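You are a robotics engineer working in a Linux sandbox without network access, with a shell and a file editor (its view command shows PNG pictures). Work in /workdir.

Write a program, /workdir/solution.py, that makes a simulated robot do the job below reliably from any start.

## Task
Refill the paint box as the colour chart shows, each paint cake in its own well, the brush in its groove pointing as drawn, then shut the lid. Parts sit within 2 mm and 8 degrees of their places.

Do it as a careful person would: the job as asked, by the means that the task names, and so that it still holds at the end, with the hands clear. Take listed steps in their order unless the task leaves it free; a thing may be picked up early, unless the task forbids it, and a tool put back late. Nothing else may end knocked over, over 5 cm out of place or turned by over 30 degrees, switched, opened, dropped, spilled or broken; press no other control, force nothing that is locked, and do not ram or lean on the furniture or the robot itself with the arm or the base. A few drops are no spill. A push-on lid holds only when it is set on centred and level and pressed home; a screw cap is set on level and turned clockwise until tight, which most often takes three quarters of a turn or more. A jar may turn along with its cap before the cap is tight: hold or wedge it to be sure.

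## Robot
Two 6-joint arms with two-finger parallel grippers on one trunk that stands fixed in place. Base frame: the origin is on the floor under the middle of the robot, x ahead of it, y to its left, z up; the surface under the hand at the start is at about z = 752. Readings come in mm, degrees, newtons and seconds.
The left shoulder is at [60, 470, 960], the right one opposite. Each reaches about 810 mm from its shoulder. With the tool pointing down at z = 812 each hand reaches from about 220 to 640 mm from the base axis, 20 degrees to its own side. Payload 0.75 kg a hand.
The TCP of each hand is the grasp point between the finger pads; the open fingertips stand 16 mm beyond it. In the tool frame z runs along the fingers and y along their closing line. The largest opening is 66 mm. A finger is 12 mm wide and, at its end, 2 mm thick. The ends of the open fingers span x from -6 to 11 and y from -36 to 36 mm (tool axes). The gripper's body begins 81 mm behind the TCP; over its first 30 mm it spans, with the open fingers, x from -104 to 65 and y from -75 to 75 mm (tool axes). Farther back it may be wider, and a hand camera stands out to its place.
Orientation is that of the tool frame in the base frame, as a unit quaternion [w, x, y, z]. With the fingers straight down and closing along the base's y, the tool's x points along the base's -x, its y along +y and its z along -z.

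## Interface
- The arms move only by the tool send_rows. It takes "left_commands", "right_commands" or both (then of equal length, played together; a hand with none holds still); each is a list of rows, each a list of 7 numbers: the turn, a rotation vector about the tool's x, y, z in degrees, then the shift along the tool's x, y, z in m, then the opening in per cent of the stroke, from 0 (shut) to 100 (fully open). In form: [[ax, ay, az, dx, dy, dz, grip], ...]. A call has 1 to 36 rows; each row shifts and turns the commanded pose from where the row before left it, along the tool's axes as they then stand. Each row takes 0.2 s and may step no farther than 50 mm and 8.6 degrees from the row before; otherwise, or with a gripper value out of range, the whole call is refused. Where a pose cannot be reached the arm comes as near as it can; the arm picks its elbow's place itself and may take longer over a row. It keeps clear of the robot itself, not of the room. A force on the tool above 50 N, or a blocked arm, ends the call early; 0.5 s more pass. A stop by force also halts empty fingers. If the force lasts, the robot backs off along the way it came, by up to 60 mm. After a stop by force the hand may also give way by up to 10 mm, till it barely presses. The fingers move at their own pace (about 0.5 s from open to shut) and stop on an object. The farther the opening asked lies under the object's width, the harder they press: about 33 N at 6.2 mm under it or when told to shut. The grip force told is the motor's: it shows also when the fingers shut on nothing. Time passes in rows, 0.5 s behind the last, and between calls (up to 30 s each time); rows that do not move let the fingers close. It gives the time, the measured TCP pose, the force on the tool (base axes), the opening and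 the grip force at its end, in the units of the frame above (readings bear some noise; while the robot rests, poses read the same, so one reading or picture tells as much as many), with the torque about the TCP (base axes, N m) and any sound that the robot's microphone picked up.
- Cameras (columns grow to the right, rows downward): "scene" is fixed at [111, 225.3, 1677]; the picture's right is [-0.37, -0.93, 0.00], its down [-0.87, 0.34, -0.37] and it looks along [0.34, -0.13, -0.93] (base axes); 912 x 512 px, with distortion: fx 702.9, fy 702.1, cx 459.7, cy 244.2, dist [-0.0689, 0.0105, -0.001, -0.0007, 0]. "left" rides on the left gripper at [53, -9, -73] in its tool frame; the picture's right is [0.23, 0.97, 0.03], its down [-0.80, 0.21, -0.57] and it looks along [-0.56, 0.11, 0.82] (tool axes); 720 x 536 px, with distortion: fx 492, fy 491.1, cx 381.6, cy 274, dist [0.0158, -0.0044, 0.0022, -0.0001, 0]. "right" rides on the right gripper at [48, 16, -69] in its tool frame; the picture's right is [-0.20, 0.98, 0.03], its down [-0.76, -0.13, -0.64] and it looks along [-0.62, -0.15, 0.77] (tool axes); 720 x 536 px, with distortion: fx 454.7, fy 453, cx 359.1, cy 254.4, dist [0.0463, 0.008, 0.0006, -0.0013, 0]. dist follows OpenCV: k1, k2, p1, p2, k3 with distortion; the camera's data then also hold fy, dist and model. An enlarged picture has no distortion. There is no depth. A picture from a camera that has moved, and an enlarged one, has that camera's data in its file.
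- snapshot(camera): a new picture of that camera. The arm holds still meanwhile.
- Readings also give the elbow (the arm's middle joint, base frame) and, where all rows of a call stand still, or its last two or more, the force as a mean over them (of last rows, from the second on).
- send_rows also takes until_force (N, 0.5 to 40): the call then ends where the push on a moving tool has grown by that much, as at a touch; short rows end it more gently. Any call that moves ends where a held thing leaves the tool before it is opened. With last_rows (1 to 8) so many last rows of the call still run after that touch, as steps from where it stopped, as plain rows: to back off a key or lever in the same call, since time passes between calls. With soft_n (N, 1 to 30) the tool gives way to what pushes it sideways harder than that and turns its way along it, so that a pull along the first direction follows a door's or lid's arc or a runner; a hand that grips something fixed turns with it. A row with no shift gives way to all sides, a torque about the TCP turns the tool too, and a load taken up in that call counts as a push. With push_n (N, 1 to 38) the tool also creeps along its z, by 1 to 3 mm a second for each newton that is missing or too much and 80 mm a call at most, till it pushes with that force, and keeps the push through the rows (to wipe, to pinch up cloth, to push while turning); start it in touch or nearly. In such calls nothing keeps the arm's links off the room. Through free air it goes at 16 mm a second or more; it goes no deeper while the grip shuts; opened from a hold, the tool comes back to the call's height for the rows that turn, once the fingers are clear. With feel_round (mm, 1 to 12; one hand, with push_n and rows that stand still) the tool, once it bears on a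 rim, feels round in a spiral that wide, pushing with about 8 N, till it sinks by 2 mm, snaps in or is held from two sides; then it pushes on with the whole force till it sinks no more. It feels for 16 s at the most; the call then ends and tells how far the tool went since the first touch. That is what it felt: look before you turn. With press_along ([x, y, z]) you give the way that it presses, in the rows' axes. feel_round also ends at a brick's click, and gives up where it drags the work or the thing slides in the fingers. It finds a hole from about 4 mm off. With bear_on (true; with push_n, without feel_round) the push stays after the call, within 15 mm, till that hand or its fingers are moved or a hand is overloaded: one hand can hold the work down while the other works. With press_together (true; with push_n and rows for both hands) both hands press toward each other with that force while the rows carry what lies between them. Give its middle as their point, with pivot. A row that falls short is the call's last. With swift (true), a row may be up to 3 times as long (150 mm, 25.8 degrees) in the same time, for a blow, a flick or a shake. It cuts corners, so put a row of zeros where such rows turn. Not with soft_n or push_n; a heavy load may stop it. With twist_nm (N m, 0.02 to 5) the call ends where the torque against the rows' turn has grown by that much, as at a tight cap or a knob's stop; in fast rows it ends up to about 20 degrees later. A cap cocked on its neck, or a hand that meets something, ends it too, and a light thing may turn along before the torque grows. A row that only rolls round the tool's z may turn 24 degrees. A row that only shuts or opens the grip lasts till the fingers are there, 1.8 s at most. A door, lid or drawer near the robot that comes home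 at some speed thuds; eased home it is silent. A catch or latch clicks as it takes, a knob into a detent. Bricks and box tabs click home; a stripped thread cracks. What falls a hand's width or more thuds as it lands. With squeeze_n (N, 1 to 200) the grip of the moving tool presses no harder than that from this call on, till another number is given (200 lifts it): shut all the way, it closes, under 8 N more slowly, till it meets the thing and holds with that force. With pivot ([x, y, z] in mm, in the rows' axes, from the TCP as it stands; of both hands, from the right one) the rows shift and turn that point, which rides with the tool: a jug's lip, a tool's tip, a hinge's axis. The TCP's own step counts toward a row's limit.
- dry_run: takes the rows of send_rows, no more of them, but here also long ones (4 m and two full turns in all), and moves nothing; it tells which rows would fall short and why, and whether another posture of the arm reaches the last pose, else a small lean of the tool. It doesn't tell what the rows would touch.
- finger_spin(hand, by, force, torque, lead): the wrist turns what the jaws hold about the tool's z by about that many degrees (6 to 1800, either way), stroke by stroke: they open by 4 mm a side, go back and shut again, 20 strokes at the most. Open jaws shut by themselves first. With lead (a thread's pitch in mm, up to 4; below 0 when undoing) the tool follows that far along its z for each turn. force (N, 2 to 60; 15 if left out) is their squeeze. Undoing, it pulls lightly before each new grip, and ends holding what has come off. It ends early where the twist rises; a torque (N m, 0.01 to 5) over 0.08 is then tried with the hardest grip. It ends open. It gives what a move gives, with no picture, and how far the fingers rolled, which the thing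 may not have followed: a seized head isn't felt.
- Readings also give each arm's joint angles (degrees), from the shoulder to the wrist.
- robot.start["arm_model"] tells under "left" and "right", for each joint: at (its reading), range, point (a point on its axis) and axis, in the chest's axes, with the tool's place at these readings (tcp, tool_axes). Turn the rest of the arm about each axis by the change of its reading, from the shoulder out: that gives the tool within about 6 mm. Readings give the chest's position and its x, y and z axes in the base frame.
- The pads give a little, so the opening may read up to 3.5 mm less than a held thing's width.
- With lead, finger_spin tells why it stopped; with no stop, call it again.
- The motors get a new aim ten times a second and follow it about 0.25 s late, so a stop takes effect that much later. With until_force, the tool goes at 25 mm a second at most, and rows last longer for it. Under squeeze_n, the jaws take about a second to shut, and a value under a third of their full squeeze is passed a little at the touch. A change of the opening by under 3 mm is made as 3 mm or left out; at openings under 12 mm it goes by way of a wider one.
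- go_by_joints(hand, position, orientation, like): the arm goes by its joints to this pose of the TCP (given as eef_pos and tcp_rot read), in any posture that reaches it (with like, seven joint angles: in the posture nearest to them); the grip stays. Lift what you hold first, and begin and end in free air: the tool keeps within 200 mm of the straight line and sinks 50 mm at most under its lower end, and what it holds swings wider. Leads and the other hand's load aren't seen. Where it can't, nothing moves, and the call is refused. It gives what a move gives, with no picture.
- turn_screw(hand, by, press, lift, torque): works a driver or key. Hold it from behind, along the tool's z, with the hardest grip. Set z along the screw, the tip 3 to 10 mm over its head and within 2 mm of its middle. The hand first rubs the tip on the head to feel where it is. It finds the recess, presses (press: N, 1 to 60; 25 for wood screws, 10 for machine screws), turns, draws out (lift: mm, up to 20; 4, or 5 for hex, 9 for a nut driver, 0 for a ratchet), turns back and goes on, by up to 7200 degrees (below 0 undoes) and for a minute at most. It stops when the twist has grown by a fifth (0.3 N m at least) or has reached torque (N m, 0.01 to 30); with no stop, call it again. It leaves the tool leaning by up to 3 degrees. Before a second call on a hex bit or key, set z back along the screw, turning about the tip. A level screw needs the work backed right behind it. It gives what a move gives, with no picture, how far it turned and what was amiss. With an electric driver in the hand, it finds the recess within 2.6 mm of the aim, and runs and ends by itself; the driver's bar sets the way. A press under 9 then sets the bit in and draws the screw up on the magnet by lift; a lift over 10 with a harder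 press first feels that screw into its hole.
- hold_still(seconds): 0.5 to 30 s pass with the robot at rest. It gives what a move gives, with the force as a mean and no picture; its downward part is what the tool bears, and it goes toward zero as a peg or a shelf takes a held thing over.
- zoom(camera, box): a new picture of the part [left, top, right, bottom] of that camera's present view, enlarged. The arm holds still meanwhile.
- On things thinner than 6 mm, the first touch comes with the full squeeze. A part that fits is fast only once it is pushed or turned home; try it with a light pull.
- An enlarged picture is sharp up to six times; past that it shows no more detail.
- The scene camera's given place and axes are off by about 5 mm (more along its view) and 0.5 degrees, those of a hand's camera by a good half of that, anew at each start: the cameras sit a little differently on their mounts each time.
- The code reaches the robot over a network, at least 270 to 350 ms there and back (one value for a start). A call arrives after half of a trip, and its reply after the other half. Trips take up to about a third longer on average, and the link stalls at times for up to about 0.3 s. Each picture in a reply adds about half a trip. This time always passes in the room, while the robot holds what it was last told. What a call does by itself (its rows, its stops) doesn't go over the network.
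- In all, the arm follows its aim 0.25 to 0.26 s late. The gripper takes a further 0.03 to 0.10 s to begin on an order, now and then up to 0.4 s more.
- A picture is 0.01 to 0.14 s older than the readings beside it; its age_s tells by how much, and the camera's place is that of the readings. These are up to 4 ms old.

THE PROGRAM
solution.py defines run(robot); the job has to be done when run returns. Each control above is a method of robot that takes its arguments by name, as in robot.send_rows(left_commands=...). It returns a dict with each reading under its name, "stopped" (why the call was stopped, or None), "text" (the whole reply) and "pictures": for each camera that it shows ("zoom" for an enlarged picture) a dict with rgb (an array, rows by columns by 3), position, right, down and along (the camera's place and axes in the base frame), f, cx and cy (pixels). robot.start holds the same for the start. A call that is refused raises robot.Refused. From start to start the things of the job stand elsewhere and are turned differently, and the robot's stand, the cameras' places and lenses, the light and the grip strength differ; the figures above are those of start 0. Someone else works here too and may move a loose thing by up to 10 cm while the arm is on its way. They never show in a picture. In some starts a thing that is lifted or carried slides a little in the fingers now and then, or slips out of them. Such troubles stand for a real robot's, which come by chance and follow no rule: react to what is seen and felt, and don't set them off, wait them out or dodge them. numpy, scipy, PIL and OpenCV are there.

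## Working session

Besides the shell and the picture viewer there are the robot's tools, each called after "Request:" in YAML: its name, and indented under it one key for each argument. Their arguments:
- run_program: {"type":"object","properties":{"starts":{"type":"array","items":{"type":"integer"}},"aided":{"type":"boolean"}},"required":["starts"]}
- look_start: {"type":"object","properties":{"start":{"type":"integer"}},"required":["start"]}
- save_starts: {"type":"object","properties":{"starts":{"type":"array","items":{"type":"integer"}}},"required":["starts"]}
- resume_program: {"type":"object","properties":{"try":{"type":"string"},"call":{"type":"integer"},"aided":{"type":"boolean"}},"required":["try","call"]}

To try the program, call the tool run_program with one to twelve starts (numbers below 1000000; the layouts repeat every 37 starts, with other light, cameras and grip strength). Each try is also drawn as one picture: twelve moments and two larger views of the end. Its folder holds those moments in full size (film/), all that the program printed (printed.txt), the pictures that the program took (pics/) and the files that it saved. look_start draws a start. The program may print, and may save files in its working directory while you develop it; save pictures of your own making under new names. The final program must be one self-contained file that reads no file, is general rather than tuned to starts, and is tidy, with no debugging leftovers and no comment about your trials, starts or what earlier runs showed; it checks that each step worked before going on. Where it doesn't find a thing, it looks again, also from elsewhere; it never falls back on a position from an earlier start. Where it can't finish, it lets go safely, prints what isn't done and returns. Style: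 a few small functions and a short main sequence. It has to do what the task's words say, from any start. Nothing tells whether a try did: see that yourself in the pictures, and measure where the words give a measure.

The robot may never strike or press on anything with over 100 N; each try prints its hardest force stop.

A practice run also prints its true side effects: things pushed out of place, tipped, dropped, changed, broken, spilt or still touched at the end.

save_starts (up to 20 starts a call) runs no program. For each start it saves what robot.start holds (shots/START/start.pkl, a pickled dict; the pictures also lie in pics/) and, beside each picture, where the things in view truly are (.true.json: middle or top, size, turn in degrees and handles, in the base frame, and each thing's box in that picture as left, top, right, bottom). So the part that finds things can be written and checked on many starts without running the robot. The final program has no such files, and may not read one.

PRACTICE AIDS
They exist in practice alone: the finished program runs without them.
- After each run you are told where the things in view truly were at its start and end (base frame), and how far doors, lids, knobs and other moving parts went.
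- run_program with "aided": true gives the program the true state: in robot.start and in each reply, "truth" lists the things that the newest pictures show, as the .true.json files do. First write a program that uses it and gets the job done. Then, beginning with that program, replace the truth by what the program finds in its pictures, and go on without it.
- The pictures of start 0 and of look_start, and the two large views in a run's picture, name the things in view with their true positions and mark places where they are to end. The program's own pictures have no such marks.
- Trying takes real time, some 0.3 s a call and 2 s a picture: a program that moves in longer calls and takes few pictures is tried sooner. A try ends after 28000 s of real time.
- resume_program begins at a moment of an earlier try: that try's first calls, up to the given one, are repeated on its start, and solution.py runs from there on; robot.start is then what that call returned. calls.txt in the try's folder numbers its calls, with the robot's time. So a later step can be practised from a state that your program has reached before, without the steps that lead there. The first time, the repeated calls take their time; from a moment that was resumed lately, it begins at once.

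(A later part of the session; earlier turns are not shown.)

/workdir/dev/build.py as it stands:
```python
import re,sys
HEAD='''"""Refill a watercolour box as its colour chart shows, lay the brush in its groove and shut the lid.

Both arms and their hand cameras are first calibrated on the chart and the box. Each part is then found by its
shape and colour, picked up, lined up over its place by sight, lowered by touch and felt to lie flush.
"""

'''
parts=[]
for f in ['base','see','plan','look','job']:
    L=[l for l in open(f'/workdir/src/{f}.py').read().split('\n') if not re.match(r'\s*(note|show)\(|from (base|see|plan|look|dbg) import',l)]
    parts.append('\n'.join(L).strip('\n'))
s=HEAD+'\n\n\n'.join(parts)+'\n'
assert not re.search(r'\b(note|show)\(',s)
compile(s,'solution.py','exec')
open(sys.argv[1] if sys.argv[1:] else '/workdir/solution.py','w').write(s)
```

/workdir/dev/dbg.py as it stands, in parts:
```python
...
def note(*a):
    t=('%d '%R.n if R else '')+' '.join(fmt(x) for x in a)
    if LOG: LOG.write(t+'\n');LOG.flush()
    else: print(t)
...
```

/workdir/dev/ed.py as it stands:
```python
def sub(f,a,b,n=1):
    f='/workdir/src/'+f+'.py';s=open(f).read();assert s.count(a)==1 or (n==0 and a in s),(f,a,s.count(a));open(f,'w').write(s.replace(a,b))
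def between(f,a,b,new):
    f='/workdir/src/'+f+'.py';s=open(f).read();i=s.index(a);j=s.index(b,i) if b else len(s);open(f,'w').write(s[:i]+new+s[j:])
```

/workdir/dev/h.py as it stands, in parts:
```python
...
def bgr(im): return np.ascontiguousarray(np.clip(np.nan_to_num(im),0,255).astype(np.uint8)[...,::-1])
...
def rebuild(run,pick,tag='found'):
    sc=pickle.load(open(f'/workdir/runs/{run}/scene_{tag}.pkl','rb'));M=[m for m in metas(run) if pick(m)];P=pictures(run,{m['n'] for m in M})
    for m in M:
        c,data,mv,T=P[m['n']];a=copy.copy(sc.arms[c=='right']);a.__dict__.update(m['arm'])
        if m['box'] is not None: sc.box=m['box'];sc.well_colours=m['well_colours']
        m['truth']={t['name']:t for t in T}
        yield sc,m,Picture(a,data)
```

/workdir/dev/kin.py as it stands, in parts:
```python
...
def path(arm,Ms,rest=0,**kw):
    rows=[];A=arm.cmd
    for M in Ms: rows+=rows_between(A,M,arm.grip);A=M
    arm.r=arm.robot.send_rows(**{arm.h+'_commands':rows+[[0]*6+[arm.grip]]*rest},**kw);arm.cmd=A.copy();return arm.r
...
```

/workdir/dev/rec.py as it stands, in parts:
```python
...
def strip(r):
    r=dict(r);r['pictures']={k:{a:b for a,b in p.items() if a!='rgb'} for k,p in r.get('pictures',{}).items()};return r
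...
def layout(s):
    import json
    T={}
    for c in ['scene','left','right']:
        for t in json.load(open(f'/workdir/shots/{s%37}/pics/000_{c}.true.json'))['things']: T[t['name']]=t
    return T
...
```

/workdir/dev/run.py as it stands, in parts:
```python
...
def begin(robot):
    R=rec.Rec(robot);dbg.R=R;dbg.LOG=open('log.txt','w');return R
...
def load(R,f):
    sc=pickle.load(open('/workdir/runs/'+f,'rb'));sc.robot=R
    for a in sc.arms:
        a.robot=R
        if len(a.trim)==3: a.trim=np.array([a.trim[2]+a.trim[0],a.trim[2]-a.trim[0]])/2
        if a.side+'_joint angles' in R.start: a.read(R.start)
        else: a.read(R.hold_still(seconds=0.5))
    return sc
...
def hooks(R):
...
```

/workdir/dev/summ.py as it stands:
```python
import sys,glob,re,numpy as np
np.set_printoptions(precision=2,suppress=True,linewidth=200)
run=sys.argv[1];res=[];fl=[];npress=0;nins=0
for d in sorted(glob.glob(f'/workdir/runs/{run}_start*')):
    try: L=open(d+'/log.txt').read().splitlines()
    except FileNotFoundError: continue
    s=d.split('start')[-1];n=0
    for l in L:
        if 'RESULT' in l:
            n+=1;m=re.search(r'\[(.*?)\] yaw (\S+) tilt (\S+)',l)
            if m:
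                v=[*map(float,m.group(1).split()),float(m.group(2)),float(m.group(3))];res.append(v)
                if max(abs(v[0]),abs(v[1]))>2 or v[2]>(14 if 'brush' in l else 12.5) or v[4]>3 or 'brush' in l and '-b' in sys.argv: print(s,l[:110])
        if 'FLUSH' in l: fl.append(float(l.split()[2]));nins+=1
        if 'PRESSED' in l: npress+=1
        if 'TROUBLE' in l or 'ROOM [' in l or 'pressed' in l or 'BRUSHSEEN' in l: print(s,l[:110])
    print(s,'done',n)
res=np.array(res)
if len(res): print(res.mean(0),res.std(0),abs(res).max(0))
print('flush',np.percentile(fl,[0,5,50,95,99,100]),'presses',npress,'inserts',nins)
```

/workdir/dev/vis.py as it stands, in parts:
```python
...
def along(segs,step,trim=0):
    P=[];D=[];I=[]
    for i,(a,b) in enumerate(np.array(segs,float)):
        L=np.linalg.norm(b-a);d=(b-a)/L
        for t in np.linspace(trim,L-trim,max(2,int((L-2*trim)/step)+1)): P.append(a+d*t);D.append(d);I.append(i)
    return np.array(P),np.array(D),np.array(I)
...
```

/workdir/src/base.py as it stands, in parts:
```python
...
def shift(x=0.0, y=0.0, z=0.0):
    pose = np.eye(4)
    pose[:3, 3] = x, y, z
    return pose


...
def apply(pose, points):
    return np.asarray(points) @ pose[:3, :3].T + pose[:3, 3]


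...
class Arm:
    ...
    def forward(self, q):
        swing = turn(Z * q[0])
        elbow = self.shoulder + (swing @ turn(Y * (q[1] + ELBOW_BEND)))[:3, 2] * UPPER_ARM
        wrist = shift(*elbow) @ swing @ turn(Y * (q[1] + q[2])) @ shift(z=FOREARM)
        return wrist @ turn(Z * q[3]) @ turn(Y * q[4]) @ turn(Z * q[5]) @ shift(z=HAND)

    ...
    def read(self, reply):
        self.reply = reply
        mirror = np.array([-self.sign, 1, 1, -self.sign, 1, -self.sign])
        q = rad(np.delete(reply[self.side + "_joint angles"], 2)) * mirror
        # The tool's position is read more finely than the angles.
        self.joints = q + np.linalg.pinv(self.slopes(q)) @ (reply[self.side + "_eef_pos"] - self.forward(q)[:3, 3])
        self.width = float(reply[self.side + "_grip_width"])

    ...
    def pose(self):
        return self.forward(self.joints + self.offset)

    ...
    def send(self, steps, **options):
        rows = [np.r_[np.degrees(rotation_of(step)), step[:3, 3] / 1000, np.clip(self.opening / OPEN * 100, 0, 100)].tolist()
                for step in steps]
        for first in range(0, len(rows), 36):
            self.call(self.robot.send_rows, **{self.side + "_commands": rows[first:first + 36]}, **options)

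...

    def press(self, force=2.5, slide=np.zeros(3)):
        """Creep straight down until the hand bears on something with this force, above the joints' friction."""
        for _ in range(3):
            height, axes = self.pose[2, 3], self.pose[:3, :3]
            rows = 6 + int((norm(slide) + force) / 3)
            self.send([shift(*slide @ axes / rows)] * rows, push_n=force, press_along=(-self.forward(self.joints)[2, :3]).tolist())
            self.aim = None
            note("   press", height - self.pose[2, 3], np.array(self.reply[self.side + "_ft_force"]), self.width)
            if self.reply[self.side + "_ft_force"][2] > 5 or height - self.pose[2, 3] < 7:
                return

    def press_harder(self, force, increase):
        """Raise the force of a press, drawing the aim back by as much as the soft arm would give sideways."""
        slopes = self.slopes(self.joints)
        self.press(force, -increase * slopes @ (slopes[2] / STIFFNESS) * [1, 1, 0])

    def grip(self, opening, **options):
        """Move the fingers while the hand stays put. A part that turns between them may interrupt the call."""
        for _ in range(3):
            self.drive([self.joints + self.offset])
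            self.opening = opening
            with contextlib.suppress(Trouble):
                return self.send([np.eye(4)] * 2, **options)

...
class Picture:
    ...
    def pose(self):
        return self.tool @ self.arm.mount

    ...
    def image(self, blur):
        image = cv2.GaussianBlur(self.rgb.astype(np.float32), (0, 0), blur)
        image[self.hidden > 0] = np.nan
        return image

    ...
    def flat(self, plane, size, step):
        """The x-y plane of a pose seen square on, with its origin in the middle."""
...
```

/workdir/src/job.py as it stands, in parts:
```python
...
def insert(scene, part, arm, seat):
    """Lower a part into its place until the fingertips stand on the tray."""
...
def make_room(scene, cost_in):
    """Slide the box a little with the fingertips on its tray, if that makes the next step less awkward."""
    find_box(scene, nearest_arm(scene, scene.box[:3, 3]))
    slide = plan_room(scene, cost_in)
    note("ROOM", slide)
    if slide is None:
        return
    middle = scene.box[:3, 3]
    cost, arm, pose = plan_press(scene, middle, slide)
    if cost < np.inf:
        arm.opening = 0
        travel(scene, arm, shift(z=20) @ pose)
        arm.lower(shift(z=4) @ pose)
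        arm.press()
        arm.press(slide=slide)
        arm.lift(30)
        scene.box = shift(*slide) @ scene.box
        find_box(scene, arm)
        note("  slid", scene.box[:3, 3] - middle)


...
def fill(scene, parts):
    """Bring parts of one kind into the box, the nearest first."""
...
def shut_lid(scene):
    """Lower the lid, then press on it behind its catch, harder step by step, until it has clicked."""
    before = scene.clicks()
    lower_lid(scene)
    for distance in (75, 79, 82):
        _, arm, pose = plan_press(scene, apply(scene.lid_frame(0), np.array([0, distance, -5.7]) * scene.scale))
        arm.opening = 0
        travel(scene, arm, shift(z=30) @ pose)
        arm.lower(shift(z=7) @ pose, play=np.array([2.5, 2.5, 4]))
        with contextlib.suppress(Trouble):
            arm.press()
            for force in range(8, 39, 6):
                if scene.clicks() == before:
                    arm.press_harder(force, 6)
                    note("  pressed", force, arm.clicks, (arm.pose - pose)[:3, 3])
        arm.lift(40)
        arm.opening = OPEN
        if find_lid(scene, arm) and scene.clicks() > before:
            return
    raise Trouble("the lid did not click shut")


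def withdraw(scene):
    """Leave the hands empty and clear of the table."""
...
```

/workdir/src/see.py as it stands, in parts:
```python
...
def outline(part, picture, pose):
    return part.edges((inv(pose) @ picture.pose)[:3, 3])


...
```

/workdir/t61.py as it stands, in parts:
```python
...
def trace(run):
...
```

```bash
cd /workdir; python dev/summ.py 041 | cut -c1-160 | grep -v "not gripped" | grep -v "pressed [0-9]* 0"; echo; awk '/SAVED cakes/{f=1} f' runs/041_start167/log.txt | cut -c1-150 | head -42; ls runs/041_start167/dbg | tail -24 | tr '\n' ' '
```

```text
149 759 RESULT the brush [0.56 0.06 15.00] yaw 0 tilt 0 box [349.0, 255.0, 752.0] 26
149 763 BRUSHSEEN [0.19 -36.91 -1.40] [0.14 -36.85 -0.92]
149 778   pressed 8 1 [-0.03 -0.31 0.32]
149 done 13
163 234 TROUBLE paint cake 11 is not where it was
163 352 TROUBLE the left arm was stopped: stopped in row 1 (left hand): the held thing left the tool; the commande
163 654 BRUSHSEEN [-1.60 -37.46 -2.16] [-1.25 -36.67 -1.12]
163 672   pressed 20 1 [-0.22 -1.24 0.13]
163 done 13
167 done 12
170 641 RESULT the brush [0.32 1.18 15.00] yaw 0 tilt 0 box [362.0, 227.0, 760.0] 10
170 645 BRUSHSEEN [-0.39 -37.26 -1.79] [-0.33 -37.36 -1.68]
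170 661   pressed 8 1 [0.36 0.48 0.31]
170 done 13
174 71 TROUBLE paint cake 8 is not where it was
174 804 BRUSHSEEN [-0.65 -39.59 -1.44] [-0.73 -36.73 -1.38]
174 819   pressed 8 1 [0.55 -0.93 -0.33]
174 done 13
176 135 TROUBLE the paint box has moved
176 785 BRUSHSEEN [-2.49 -40.89 -2.04] [-2.20 -37.38 -1.60]
176 801   pressed 8 1 [1.70 -1.31 -0.79]
176 done 13
181 186 RESULT paint cake 9 [-0.56 2.25 12.00] yaw 0 tilt 0 box [371.0, 66.0, 763.0] -75
181 710 RESULT the brush [-0.94 0.23 15.00] yaw 0 tilt 0 box [375.0, 68.0, 763.0] -75
181 714 BRUSHSEEN [-1.54 -39.10 -2.33] [-1.10 -38.31 -1.74]
181 729   pressed 8 1 [1.65 -0.62 -0.48]
181 done 13
64 136 TROUBLE paint cake 1 is not where it was
64 795 BRUSHSEEN [0.94 -38.41 -1.46] [0.89 -38.32 -1.60]
64 812   pressed 20 1 [-0.17 -0.74 -0.08]
64 done 13
[-0.19  0.58 11.44  0.1   0.  ] [0.62 0.65 0.97 0.66 0.  ] [ 1.56  2.25 15.    2.    0.  ]
flush [-1.11 -0.74 -0.09  2.15  2.7   2.8 ] presses 140 inserts 103

626 SAVED cakes
626 SAVED 626
626 CARRY the brush 2.08 left 5.55 -22.00 True [-6.00 -0.00 0.00] 1.54 0.54
628   track [-2.18 0.16 -0.21 0.22] 0.74 0.20 0.09 0.57
628   box [-0.38 -1.71 -0.14 -0.10 -0.21 0.36] 0.10 0.29 0.21
628   BOX SEARCH [18.49 42.65 -11.68 4.29 2.27 -172.67] 0.04 0.61 0.28
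630   track [-1.30 0.11 -0.28 0.37] 0.45 0.53 0.15 0.71
631    settle [-2.39 0.90 -0.30 0.29 0.51 0.52]
632    settle [0.96 0.91 0.39 0.20 0.04 -0.44]
633    press 2.63 [1.10 0.30 3.70] 19.10
633   felt 3.63 2.82 [1.24 1.02 2.26 0.20 -0.02 -0.46]
634   track [-2.19 -0.03 -0.03 -0.82] 0.45 0.55 0.09 0.60
637   shut 0.00 5.55 [-3.23 0.00 -1.50]
637 TROUBLE the brush was not gripped
643   box [-1.09 0.71 -0.19 0.04 0.02 0.11] 0.96 0.04 0.06
649 matched 0.97
649 candidate [234.82 442.60 758.73] 0.53 0.06 0.18 0.46
649 found the brush [234.82 442.60 758.73] 0.18
649 SAVED 649
649 CARRY the brush 2.08 left 5.55 -22.00 True [-6.00 0.00 -0.00] 1.54 0.54
651   track [-1.59 -0.03 -0.40 0.24] 0.73 0.21 0.11 0.57
651   box [0.66 -2.79 -0.15 -0.08 -0.10 0.21] 0.10 0.29 0.21
651   BOX SEARCH [11.17 58.70 0.12 3.42 2.82 -177.28] 0.04 0.49 0.29
653   track [-1.79 0.01 -0.18 0.39] 0.42 0.52 0.14 0.71
654    settle [0.39 0.06 0.00 -0.31 -0.04 -0.05]
655    press 2.44 [-0.10 -0.10 2.40] 18.60
655   felt 4.28 3.63 [0.16 0.15 2.06 -0.22 -0.09 0.02]
656   track [-2.15 0.33 -0.02 -0.76] 0.45 0.55 0.11 0.60
659   shut 0.00 5.55 [-2.36 0.00 -1.12]
659 TROUBLE the brush was not gripped
665   box [0.12 0.03 -0.03 0.05 -0.02 0.01] 0.96 0.04 0.06
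671 matched 0.99
671 candidate [235.10 442.59 759.01] 0.54 0.04 0.13 0.48
671 found the brush [235.10 442.59 759.01] 0.13
671 SAVED 671
671 CARRY the brush 2.08 left 5.55 -22.00 True [-6.00 -0.00 0.00] 1.54 0.54
673   track [-2.00 -0.19 -0.50 0.21] 0.75 0.19 0.11 0.59
673   box [0.80 -2.35 0.26 -0.13 -0.16 0.18] 0.10 0.30 0.21
673   BOX SEARCH [4.93 88.66 -2.24 0.78 -0.39 0.50] 0.05 0.68 0.30
675   track [-1.78 -0.01 -0.16 0.51] 0.36 0.58 0.15 0.70
676    settle [-0.54 -0.06 -0.48 -0.17 0.09 -0.34]
677    press 2.94 [0.10 -0.20 2.60] 19.30
0628_track.jpg 0630_track.jpg 0634_track.jpg 0638_trouble.jpg 0651_track.jpg 0653_track.jpg 0656_track.jpg 0660_trouble.jpg 0673_track.jpg 0675_track.jpg 0678_track.jpg 0682_trouble.jpg 0695_track.jpg 0697_track.jpg 0700_track.jpg 0704_trouble.jpg 0717_track.jpg 0719_track.jpg 0722_track.jpg 0726_trouble.jpg 0739_track.jpg 0741_track.jpg 0744_track.jpg 0748_trouble.jpg 
```

```bash
cd /workdir; grep -E "FLUSH|pinched" runs/041_start167/log.txt | cut -c1-40 | tr '\n' ';'; echo; grep -E "felt" runs/041_start167/log.txt | cut -c1-22 | tr '\n' ';'; echo; cat > t67.py <<'E'
from t61 import *
D=[]
for d in sorted(glob.glob('runs/03[267]*')+glob.glob('runs/041*')):
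    for n,s,name,kw,r,rows,q0,q,qa,a in trace(d[5:]):
        if kw.get('push_n',9)<3:
            P=a.forward(q);D.append([norm((P[:3,3]-a.shoulder)[:2]),r[s+'_ft_force'][2],(a.forward(q0)-P)[2,3],d.endswith('167')])
D=np.array(D)
for k in (0,1):
  for lo in range(150,750,50):
    m=(D[:,0]>=lo)&(D[:,0]<lo+50)&(D[:,3]==k)
    if m.any(): print(k,lo,m.sum(),'Fz',np.percentile(D[m,1],(0,10,50,90)),'dz',np.percentile(D[m,2],(0,10,50,90)))
E
python t67.py
```

```text
98   FLUSH 1.26 0.00 [-0.24 0.07 0.99];131   FLUSH 0.69 0.00 [0.64 -0.34 0.60];164   FLUSH 2.80 0.00 [-0.16 -0.39 1.96];173   pinched 0.00;204   FLUSH 2.31 0.00 [0.05 -1.51 2.17];213   pinched 0.00;248   FLUSH 1.08 0.00 [-0.01 -0.63 1.16];322   FLUSH 1.52 0.00 [-0.23 -0.61 1.25];354   FLUSH 2.70 0.00 [-0.56 -1.13 2.14];363   pinched 0.00;402   FLUSH 2.39 0.00 [-0.67 0.57 1.59];411   pinched 0.00;472   FLUSH 1.90 0.00 [0.76 -0.79 1.38];513   FLUSH 1.52 0.00 [1.07 -1.24 1.09];571   FLUSH 1.37 0.00 [0.21 -1.52 1.72];615   FLUSH 2.45 0.00 [0.72 -0.74 1.91];624   pinched 0.00;
74   felt 0.77 0.00 [-;106   felt 0.95 0.77 [;140   felt 1.42 0.95 [;180   felt 1.53 1.42 [;220   felt 1.25 1.53 [;257   felt 1.43 1.25 [;331   felt 2.16 1.43 [;370   felt 2.10 2.16 [;420   felt 1.56 2.10 [;480   felt 2.51 1.56 [;522   felt -1.11 0.00 ;546   felt 1.67 2.51 [;581   felt 2.82 1.67 [;633   felt 3.63 2.82 [;655   felt 4.28 3.63 [;677   felt 3.97 4.28 [;699   felt 4.18 3.97 [;721   felt 4.05 4.18 [;743   felt 4.99 4.05 [;
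0 200 3 Fz [2.30 2.38 2.70 2.78] dz [3.00 3.04 3.20 3.52]
0 250 8 Fz [2.00 2.42 4.60 9.60] dz [3.70 4.19 4.90 5.39]
0 300 41 Fz [2.00 2.40 5.60 9.60] dz [1.70 3.00 5.50 6.40]
0 350 157 Fz [0.90 2.06 5.10 7.90] dz [0.10 1.96 5.50 6.94]
0 400 247 Fz [1.80 3.30 5.80 8.30] dz [-0.00  0.20  5.50  7.40]
0 450 266 Fz [2.10 4.90 6.60 8.40] dz [-0.00  2.30  5.60  7.70]
0 500 320 Fz [3.00 5.80 7.10 8.30] dz [-0.00  2.90  4.90  7.30]
0 550 287 Fz [3.50 5.90 7.20 8.50] dz [-0.00  2.50  4.60  7.10]
0 600 163 Fz [4.30 5.42 6.90 8.60] dz [0.00 2.32 4.90 7.36]
0 650 48 Fz [4.40 5.60 6.80 8.19] dz [1.20 2.07 4.80 6.86]
1 150 6 Fz [2.40 2.50 2.85 3.45] dz [2.50 2.55 2.65 3.00]
1 250 9 Fz [1.10 1.82 2.30 5.76] dz [4.60 4.76 6.00 6.32]
1 300 21 Fz [1.10 1.70 2.70 6.00] dz [3.50 4.90 6.00 6.60]
1 450 2 Fz [7.50 7.55 7.75 7.95] dz [2.80 2.86 3.10 3.34]
1 500 5 Fz [7.30 7.34 8.20 9.08] dz [4.10 4.10 4.90 5.06]
1 550 3 Fz [6.90 7.10 7.90 8.06] dz [3.70 3.74 3.90 4.22]
1 600 3 Fz [5.20 5.30 5.70 7.06] dz [3.10 3.14 3.30 3.38]
1 650 1 Fz [5.80 5.80 5.80 5.80] dz [0.50 0.50 0.50 0.50]
```

```bash
cd /workdir; cp -r src dev/src_041; cat > /tmp/e.py <<'E'
import sys;sys.path.insert(0,'dev')
from ed import *
between('base','    def press(self, force=2.5','    def grip(self','''    def push(self, force=2.5, slide=np.zeros(3)):
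        """Creep straight down for a moment, up to this force above the joints' friction, while sliding along."""
        rows = 6 + int((norm(slide) + force) / 3)
        steps, down = [shift(*slide @ self.pose[:3, :3] / rows)] * rows, -self.forward(self.joints)[2, :3]
        self.send(steps, push_n=force, press_along=down.tolist())
        self.aim = None

    def push_harder(self, force, increase):
        """Raise the force of a push, drawing the aim back by as much as the soft arm would give sideways."""
        slopes = self.slopes(self.joints)
        self.push(force, -increase * slopes @ (slopes[2] / STIFFNESS) * [1, 1, 0])

    def press(self):
        """Go straight down until the hand bears lightly on something."""
        for _ in range(6):
            height = self.pose[2, 3]
            self.push()
            note("   press", height - self.pose[2, 3], np.array(self.reply[self.side + "_ft_force"]), self.width)
            if self.reply[self.side + "_ft_force"][2] > 5 or height - self.pose[2, 3] < 1:
                return

''')
sub('job','arm.press(slide=slide)','arm.push(slide=slide)')
sub('job','arm.press_harder(force, 6)','arm.push_harder(force, 6)')
E
python /tmp/e.py; grep -n "press(" src/job.py | grep -v "press()" ; cat > solution.py <<'E'
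import sys;sys.path[:0]=['/workdir/src','/workdir/dev']
from run import *
def run(robot):
    R=begin(robot);scene=load(R,'041_start167/scene_cakes.pkl');hooks(R);job.fill(scene,scene.parts[-1:]);job.shut_lid(scene);withdraw(scene)
E
awk '$1>=335 && $1<=400' runs/041_start163/log.txt | grep -v -E "settle|found|matched" | cut -c1-140 | head -24
```

```text
171:    cost, arm, pose = plan_press(scene, middle, slide)
203:            with contextlib.suppress(Trouble):
276:        _, arm, pose = plan_press(scene, apply(scene.lid_frame(0), np.array([0, distance, -5.7]) * scene.scale))
280:        with contextlib.suppress(Trouble):
296:        with contextlib.suppress(Trouble):
335    press 1.69 [-2.10 8.10 8.10] 24.80
335   felt 0.56 -0.14 [-0.19 -0.02 -2.68 -0.16 -0.07 0.14]
336   track [-0.34 -0.40 0.02 -0.32] 0.44 0.56 0.32 0.94
344   shut 10.30 11.01 [-0.00 -1.21 1.28]
347   track [-1.00 1.22 0.03 -1.21] 0.48 0.52 0.31 0.98
351   shut 10.30 11.01 [0.00 1.16 -2.58]
352 TROUBLE the left arm was stopped: stopped in row 1 (left hand): the held thing left the tool; the commanded pose is now the measured one
359   box [1.81 -1.71 -0.79 0.15 -0.28 -0.27] 0.99 0.01 0.03
363    re-anchor [-0.06 -0.30 0.04 -0.98 -0.58 0.20]
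367 candidate [232.83 -57.29 742.37] 1.19 0.08 0.09 0.09
367 SAVED 367
367 CARRY paint cake 2 0.49 left 11.01 -11.00 True [0.00 -0.00 180.00] 0.35 0.13
370   track [0.57 -0.21 0.98 -0.39] 0.66 0.34 0.08 1.16
370   box [-0.00 0.00 0.00 0.00 -0.00 0.00] 0.00 0.00 1.00
370   BOX SEARCH [-34.10 -115.87 1.03 0.11 -0.73 -152.37] 0.07 0.54 0.35
372   track [-1.11 -0.28 0.36 -0.18] 0.42 0.58 0.12 1.07
374    press 5.79 [-3.00 5.60 6.80] 24.40
374   felt 0.54 0.56 [-0.69 0.12 -3.79 0.18 -0.01 -0.17]
375   track [0.45 -0.31 0.02 -0.31] 0.45 0.55 0.42 0.98
383   shut 10.50 11.01 [0.00 1.06 0.53]
385   held [-0.35 0.51 0.00 0.03 0.01 0.30] 0.25 0.17 10.50
388   box [-0.79 0.87 0.39 0.10 0.45 0.18] 0.81 0.03 0.05
388   held [0.14 0.35 0.01 0.06 0.00 -0.29] 0.28 0.12 10.50
388   miss [19.17 -41.49 110.40 -0.40 -0.56 -0.27]
```

Request:
resume_program:
  try: "041_start167"
  call: 626
  aided: true

```text
start 167: the program ran to its end; ended at 1288 s after 68 calls; force stops 0; side effects: none; picture: runs/042_start167/film.png
truly, at the start (base frame, mm): watercolour paint box middle [304.0, 271.0, 766.0], turned -147.0 degrees; light green paint cake middle [340.0, -45.0, 761.0], turned -148.0 degrees; white paint cake middle [350.0, -139.0, 761.0], turned -6.0 degrees; dark green paint cake middle [434.0, 33.0, 761.0], turned 128.0 degrees; yellow paint cake middle [404.0, -59.0, 761.0], turned 11.0 degrees; ochre paint cake middle [357.0, 127.0, 761.0], turned 27.0 degrees; scarlet paint cake middle [345.0, 31.0, 761.0], turned 57.0 degrees; light brown paint cake middle [375.0, -13.0, 761.0], turned -17.0 degrees; crimson paint cake middle [372.0, -89.0, 761.0], turned 32.0 degrees; dark brown paint cake middle [473.0, -41.0, 761.0], turned 62.0 degrees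; bright blue paint cake middle [422.0, -94.0, 761.0], turned -56.0 degrees; black paint cake middle [423.0, 101.0, 761.0], turned -21.0 degrees; dark blue paint cake middle [311.0, 50.0, 761.0], turned 133.0 degrees; pocket paintbrush middle [236.0, 438.0, 759.0], turned -117.0 degrees; colour chart middle [513.0, 245.0, 892.0], turned -77.0 degrees; paint box lid middle [262.0, 336.0, 814.0], turned to 122.0 degrees (shut 0.0, open 122.0)
truly, at the end (base frame, mm): watercolour paint box middle [306.0, 271.0, 766.0], turned -147.0 degrees; paint box lid middle [308.0, 269.0, 780.0], turned to -0.0 degrees (shut 0.0, open 122.0); felt pen middle [514.0, 515.0, 764.0], turned -78.0 degrees; pencil middle [526.0, 549.0, 762.0], turned 17.0 degrees; colour chart middle [513.0, 245.0, 892.0], turned -77.0 degrees; bauble card middle [454.0, 655.0, 758.0], turned -72.0 degrees; rubber stamp middle [529.0, 688.0, 795.0], turned -86.0 degrees; plain gift card middle [444.0, 776.0, 758.0], turned -77.0 degrees
truly, parts that move: paint box lid turns from 0 (shut) to 122 (open) degrees: 122 at the start, -0 to 122 on the way, -0 at the end
```

```bash
cd /workdir; python - <<'E'
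import glob,re,numpy as np
for pat in ['036','037','041']:
    for f in sorted(glob.glob(f'runs/{pat}*/log.txt')):
        z=[float(l.split()[-1].strip(']')) for l in open(f) if ' shut ' in l and float(l.split()[3])>9];z=np.array(z)
        print(f[5:17],len(z),'%.2f %.2f'%(z.mean(),z.std()),(z>.9).sum(),(z<-.9).sum(),end=' | ')
    print()
E
grep -E "RESULT|BRUSHSEEN|felt|FLUSH|PRESSED" runs/042_start167/log.txt | cut -c1-120; python dev/build.py; python - <<'E'
import ast,collections,re
s=open('/workdir/solution.py').read();t=ast.parse(s)
words=collections.Counter(re.findall(r'[A-Za-z_]\w*',s))
for n in ast.walk(t):
    if isinstance(n,(ast.FunctionDef,ast.ClassDef)):
        if words[n.name]<2: print('unused def',n.name)
        if isinstance(n,ast.FunctionDef):
            st={x.id for x in ast.walk(n) if isinstance(x,ast.Name) and isinstance(x.ctx,ast.Store)}|{a.arg for a in n.args.args};ld={x.id for x in ast.walk(n) if isinstance(x,ast.Name) and isinstance(x.ctx,ast.Load)}
            if st-ld-{'_','self'}: print(n.name,st-ld-{'_','self'})
    if isinstance(n,ast.Name) and isinstance(n.ctx,ast.Store) and words[n.id]<2: print('once',n.id)
    if isinstance(n,ast.Attribute) and isinstance(n.ctx,ast.Store) and words[n.attr]<2: print('attr',n.attr)
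E
sed -n 1,30p solution.py
```

```text
036_start10/ 30 0.09 0.73 4 2 | 036_start14/ 23 -0.06 0.47 1 0 | 036_start16/ 21 0.39 0.75 3 2 | 036_start27/ 25 0.38 1.20 8 2 | 036_start30/ 22 0.23 1.71 5 2 | 036_start32/ 22 0.29 0.69 4 0 | 036_start35/ 20 0.19 0.47 1 0 | 036_start36/ 17 -0.06 0.91 2 2 | 
037_start10/ 30 0.09 0.68 6 0 | 037_start47/ 29 0.37 0.73 5 0 | 037_start64/ 43 1.34 1.12 29 0 | 037_start72/ 21 0.30 0.77 3 0 | 
041_start149 22 0.09 0.70 1 2 | 041_start163 15 0.11 0.84 1 1 | 041_start167 20 0.30 1.07 5 2 | 041_start170 16 0.22 0.60 2 0 | 041_start174 25 0.35 0.83 7 2 | 041_start176 20 0.10 0.45 1 0 | 041_start181 24 0.13 0.90 3 2 | 041_start64/ 23 0.08 0.92 5 3 | 
9   felt -0.09 2.82 [0.75 -1.12 -1.42 -0.08 -0.38 -0.07]
23   PRESSED [0.50 -0.77 -3.46] 0.56 1.65 [-0.10 -0.73]
31   PRESSED [0.27 -0.22 -3.44] 0.28 1.65 [-0.01 -0.81]
40   FLUSH 1.54 0.70 [0.18 -0.50 1.25]
42 RESULT the brush [-1.16 0.18 14.00] yaw -1 tilt 0 box [307.0, 270.0, 766.0] -147
46 BRUSHSEEN [-1.70 -38.30 -1.87] [-1.55 -37.91 -1.49]
unused def wrap
search_box {'score'}
hover {'x'}
in_hand {'missed', 'scene', 'matched'}
unused def run
"""Refill a watercolour box as its colour chart shows, lay the brush in its groove and shut the lid.

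Both arms and their hand cameras are first calibrated on the chart and the box. Each part is then found by its
shape and colour, picked up, lined up over its place by sight, lowered by touch and felt to lie flush.
"""

import collections
import contextlib
import copy
import functools
import itertools
import warnings

import cv2
import numpy as np
from numpy import radians as rad
from numpy.linalg import inv, norm
from scipy.ndimage import gaussian_filter1d
from scipy.optimize import linear_sum_assignment
from scipy.spatial.transform import Rotation

warnings.filterwarnings("ignore", category=RuntimeWarning)  # NaN stands for what a picture does not show

# ---------------------------------------------------------------- geometry

X, Y, Z = np.eye(3)


def shift(x=0.0, y=0.0, z=0.0):
    pose = np.eye(4)
```

```bash
cd /workdir; cat > t68.py <<'E'
import sys;sys.path.insert(0,'dev')
from h import *
import re
for d in sorted(glob.glob('runs/03[67]*')+glob.glob('runs/041*')):
    L=open(d+'/log.txt').read().split('\n');bs=[l for l in L if 'BRUSHSEEN' in l]
    if not bs: continue
    seen=np.mean([float(x) for x in re.findall(r'\[(\S+)',bs[0])]);pr=[l for l in L if 'PRESSED' in l][-1];n=int(pr.split()[0])
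    tr=[l for l in L if 'RESULT the brush' in l][-1].split()[4]
    for sc,m,p in rebuild(d[5:],lambda m:m['n']==n and m['tag']=='held','full'):
        T=inv(sc.box)@p.tool;fit,est=[(inv(sc.box)@q)[:3,3] for q in m['poses']];sg=np.sign(T[0,0]);b=(inv(sc.box)@m['poses'][1])
        print(d[5:],'toolx %+d tilt %+.2f brushdir %+d'%(sg,T[2,0],round(b[0,0])),'seen %.2f truth %s'%(seen+.6,tr),'est %.2f fit %.2f z %.2f'%(est[0]+.6,fit[0]+.6,est[2]),'err_tool %.2f %.2f'%((seen-est[0])*sg,(seen-fit[0])*sg),'h',pr.split(']')[1].split()[0],'scale %.3f'%sc.scale,'true %.3f'%(rec.layout(int(d.split('start')[1]))['watercolour paint box']['size'][0]/142),'pitch %.1f'%np.degrees(b[2,0]*b[0,0]*sg))
E
python t68.py
```

```text
036_start14 toolx +1 tilt +0.19 brushdir -1 seen -0.19 truth [0.22 est 0.12 fit 0.12 z 2.51 err_tool -0.32 -0.31 h 0.53 scale 1.013 true 1.014 pitch 0.0
036_start16 toolx -1 tilt -0.19 brushdir -1 seen 0.28 truth [-0.60 est -0.06 fit -0.12 z 1.97 err_tool -0.34 -0.40 h -0.10 scale 1.029 true 1.028 pitch -0.1
036_start27 toolx +1 tilt +0.19 brushdir -1 seen 1.09 truth [1.28 est -0.21 fit -0.21 z 2.46 err_tool 1.30 1.30 h 0.67 scale 0.956 true 0.951 pitch 0.2
036_start30 toolx +1 tilt -0.00 brushdir -1 seen -0.17 truth [0.00 est 0.17 fit 0.14 z 2.38 err_tool -0.33 -0.31 h -0.25 scale 0.985 true 0.986 pitch -0.3
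036_start32 toolx -1 tilt -0.00 brushdir -1 seen -0.17 truth [0.76 est -0.39 fit -0.40 z 2.73 err_tool -0.22 -0.22 h 0.53 scale 1.027 true 1.021 pitch -0.2
036_start35 toolx +1 tilt +0.01 brushdir -1 seen 0.07 truth [1.43 est 0.12 fit 0.12 z 2.33 err_tool -0.05 -0.05 h -0.00 scale 1.020 true 1.014 pitch 0.4
036_start36 toolx -1 tilt -0.19 brushdir -1 seen 0.92 truth [1.84 est 0.07 fit 0.05 z 2.23 err_tool -0.85 -0.87 h 0.08 scale 0.957 true 0.958 pitch -0.1
037_start10 toolx -1 tilt +0.19 brushdir -1 seen -0.15 truth [0.01 est -0.33 fit -0.33 z 1.62 err_tool -0.18 -0.18 h -1.31 scale 0.997 true 1.000 pitch 0.3
037_start47 toolx -1 tilt +0.18 brushdir -1 seen 0.10 truth [0.53 est -0.06 fit -0.06 z 3.33 err_tool -0.16 -0.16 h 0.48 scale 0.999 true 1.000 pitch -0.2
037_start72 toolx +1 tilt +0.00 brushdir -1 seen 0.21 truth [0.72 est -0.20 fit -0.20 z 2.30 err_tool 0.41 0.41 h 0.22 scale 1.021 true 1.014 pitch 0.2
041_start149 toolx -1 tilt +0.00 brushdir -1 seen 0.77 truth [0.56 est -0.40 fit -0.38 z 3.04 err_tool -1.16 -1.14 h -0.20 scale 1.069 true 1.063 pitch 0.1
041_start163 toolx +1 tilt +0.01 brushdir -1 seen -0.83 truth [-1.47 est -0.01 fit 0.02 z 2.10 err_tool -0.82 -0.85 h 0.06 scale 0.953 true 0.951 pitch 0.3
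041_start170 toolx +1 tilt -0.00 brushdir -1 seen 0.24 truth [0.32 est -0.11 fit -0.12 z 2.49 err_tool 0.35 0.36 h 0.35 scale 1.097 true 1.092 pitch -0.1
041_start174 toolx -1 tilt +0.37 brushdir -1 seen -0.09 truth [0.20 est -0.11 fit -0.12 z 2.35 err_tool -0.02 -0.03 h -0.27 scale 0.978 true 0.979 pitch -0.5
041_start176 toolx +1 tilt +0.00 brushdir -1 seen -1.75 truth [-0.89 est -0.32 fit 0.63 z 2.02 err_tool -1.43 -2.37 h 0.13 scale 0.974 true 0.972 pitch 0.1
041_start181 toolx +1 tilt -0.00 brushdir -1 seen -0.72 truth [-0.94 est 0.18 fit 0.15 z 2.29 err_tool -0.90 -0.87 h 0.13 scale 1.079 true 1.077 pitch -0.1
041_start64 toolx +1 tilt +0.20 brushdir -1 seen 1.52 truth [1.00 est 0.18 fit 0.30 z 2.53 err_tool 1.33 1.22 h 0.11 scale 0.957 true 0.951 pitch 0.4
```

```bash
cd /workdir; cat > t69.py <<'E'
import sys;sys.path.insert(0,'dev')
from h import *
rows=[]
for d in ['041_start64','041_start176','041_start149','041_start181']:
    L=open('runs/'+d+'/log.txt').read().split('\n');pr=[l for l in L if 'PRESSED' in l][-1];n=int(pr.split()[0]);ims=[]
    for sc,m,p in rebuild(d,lambda m:(m['n']==n and m['tag']=='held') or m['tag']=='final','full'):
        p.hidden[:]=0;p.image.cache_clear();q=m['poses'][-1];z=(inv(sc.box)@q)[2,3]
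        pl=sc.box@shift(0,-37.5*sc.scale,z);im=bgr(p.flat(pl,(150,17),.1))
        for u in apply(inv(pl)@q,outline(sc.parts[-1],p,q)[:,:3]): cv2.circle(im,(int(u[0]*10+750),int(u[1]*10+85)),1,(0,255,0),-1)
        ims.append(im)
    rows+=ims[:2]
cv2.imwrite('v.png',np.vstack(rows))
E
python t69.py
```

```text
(no output)
```

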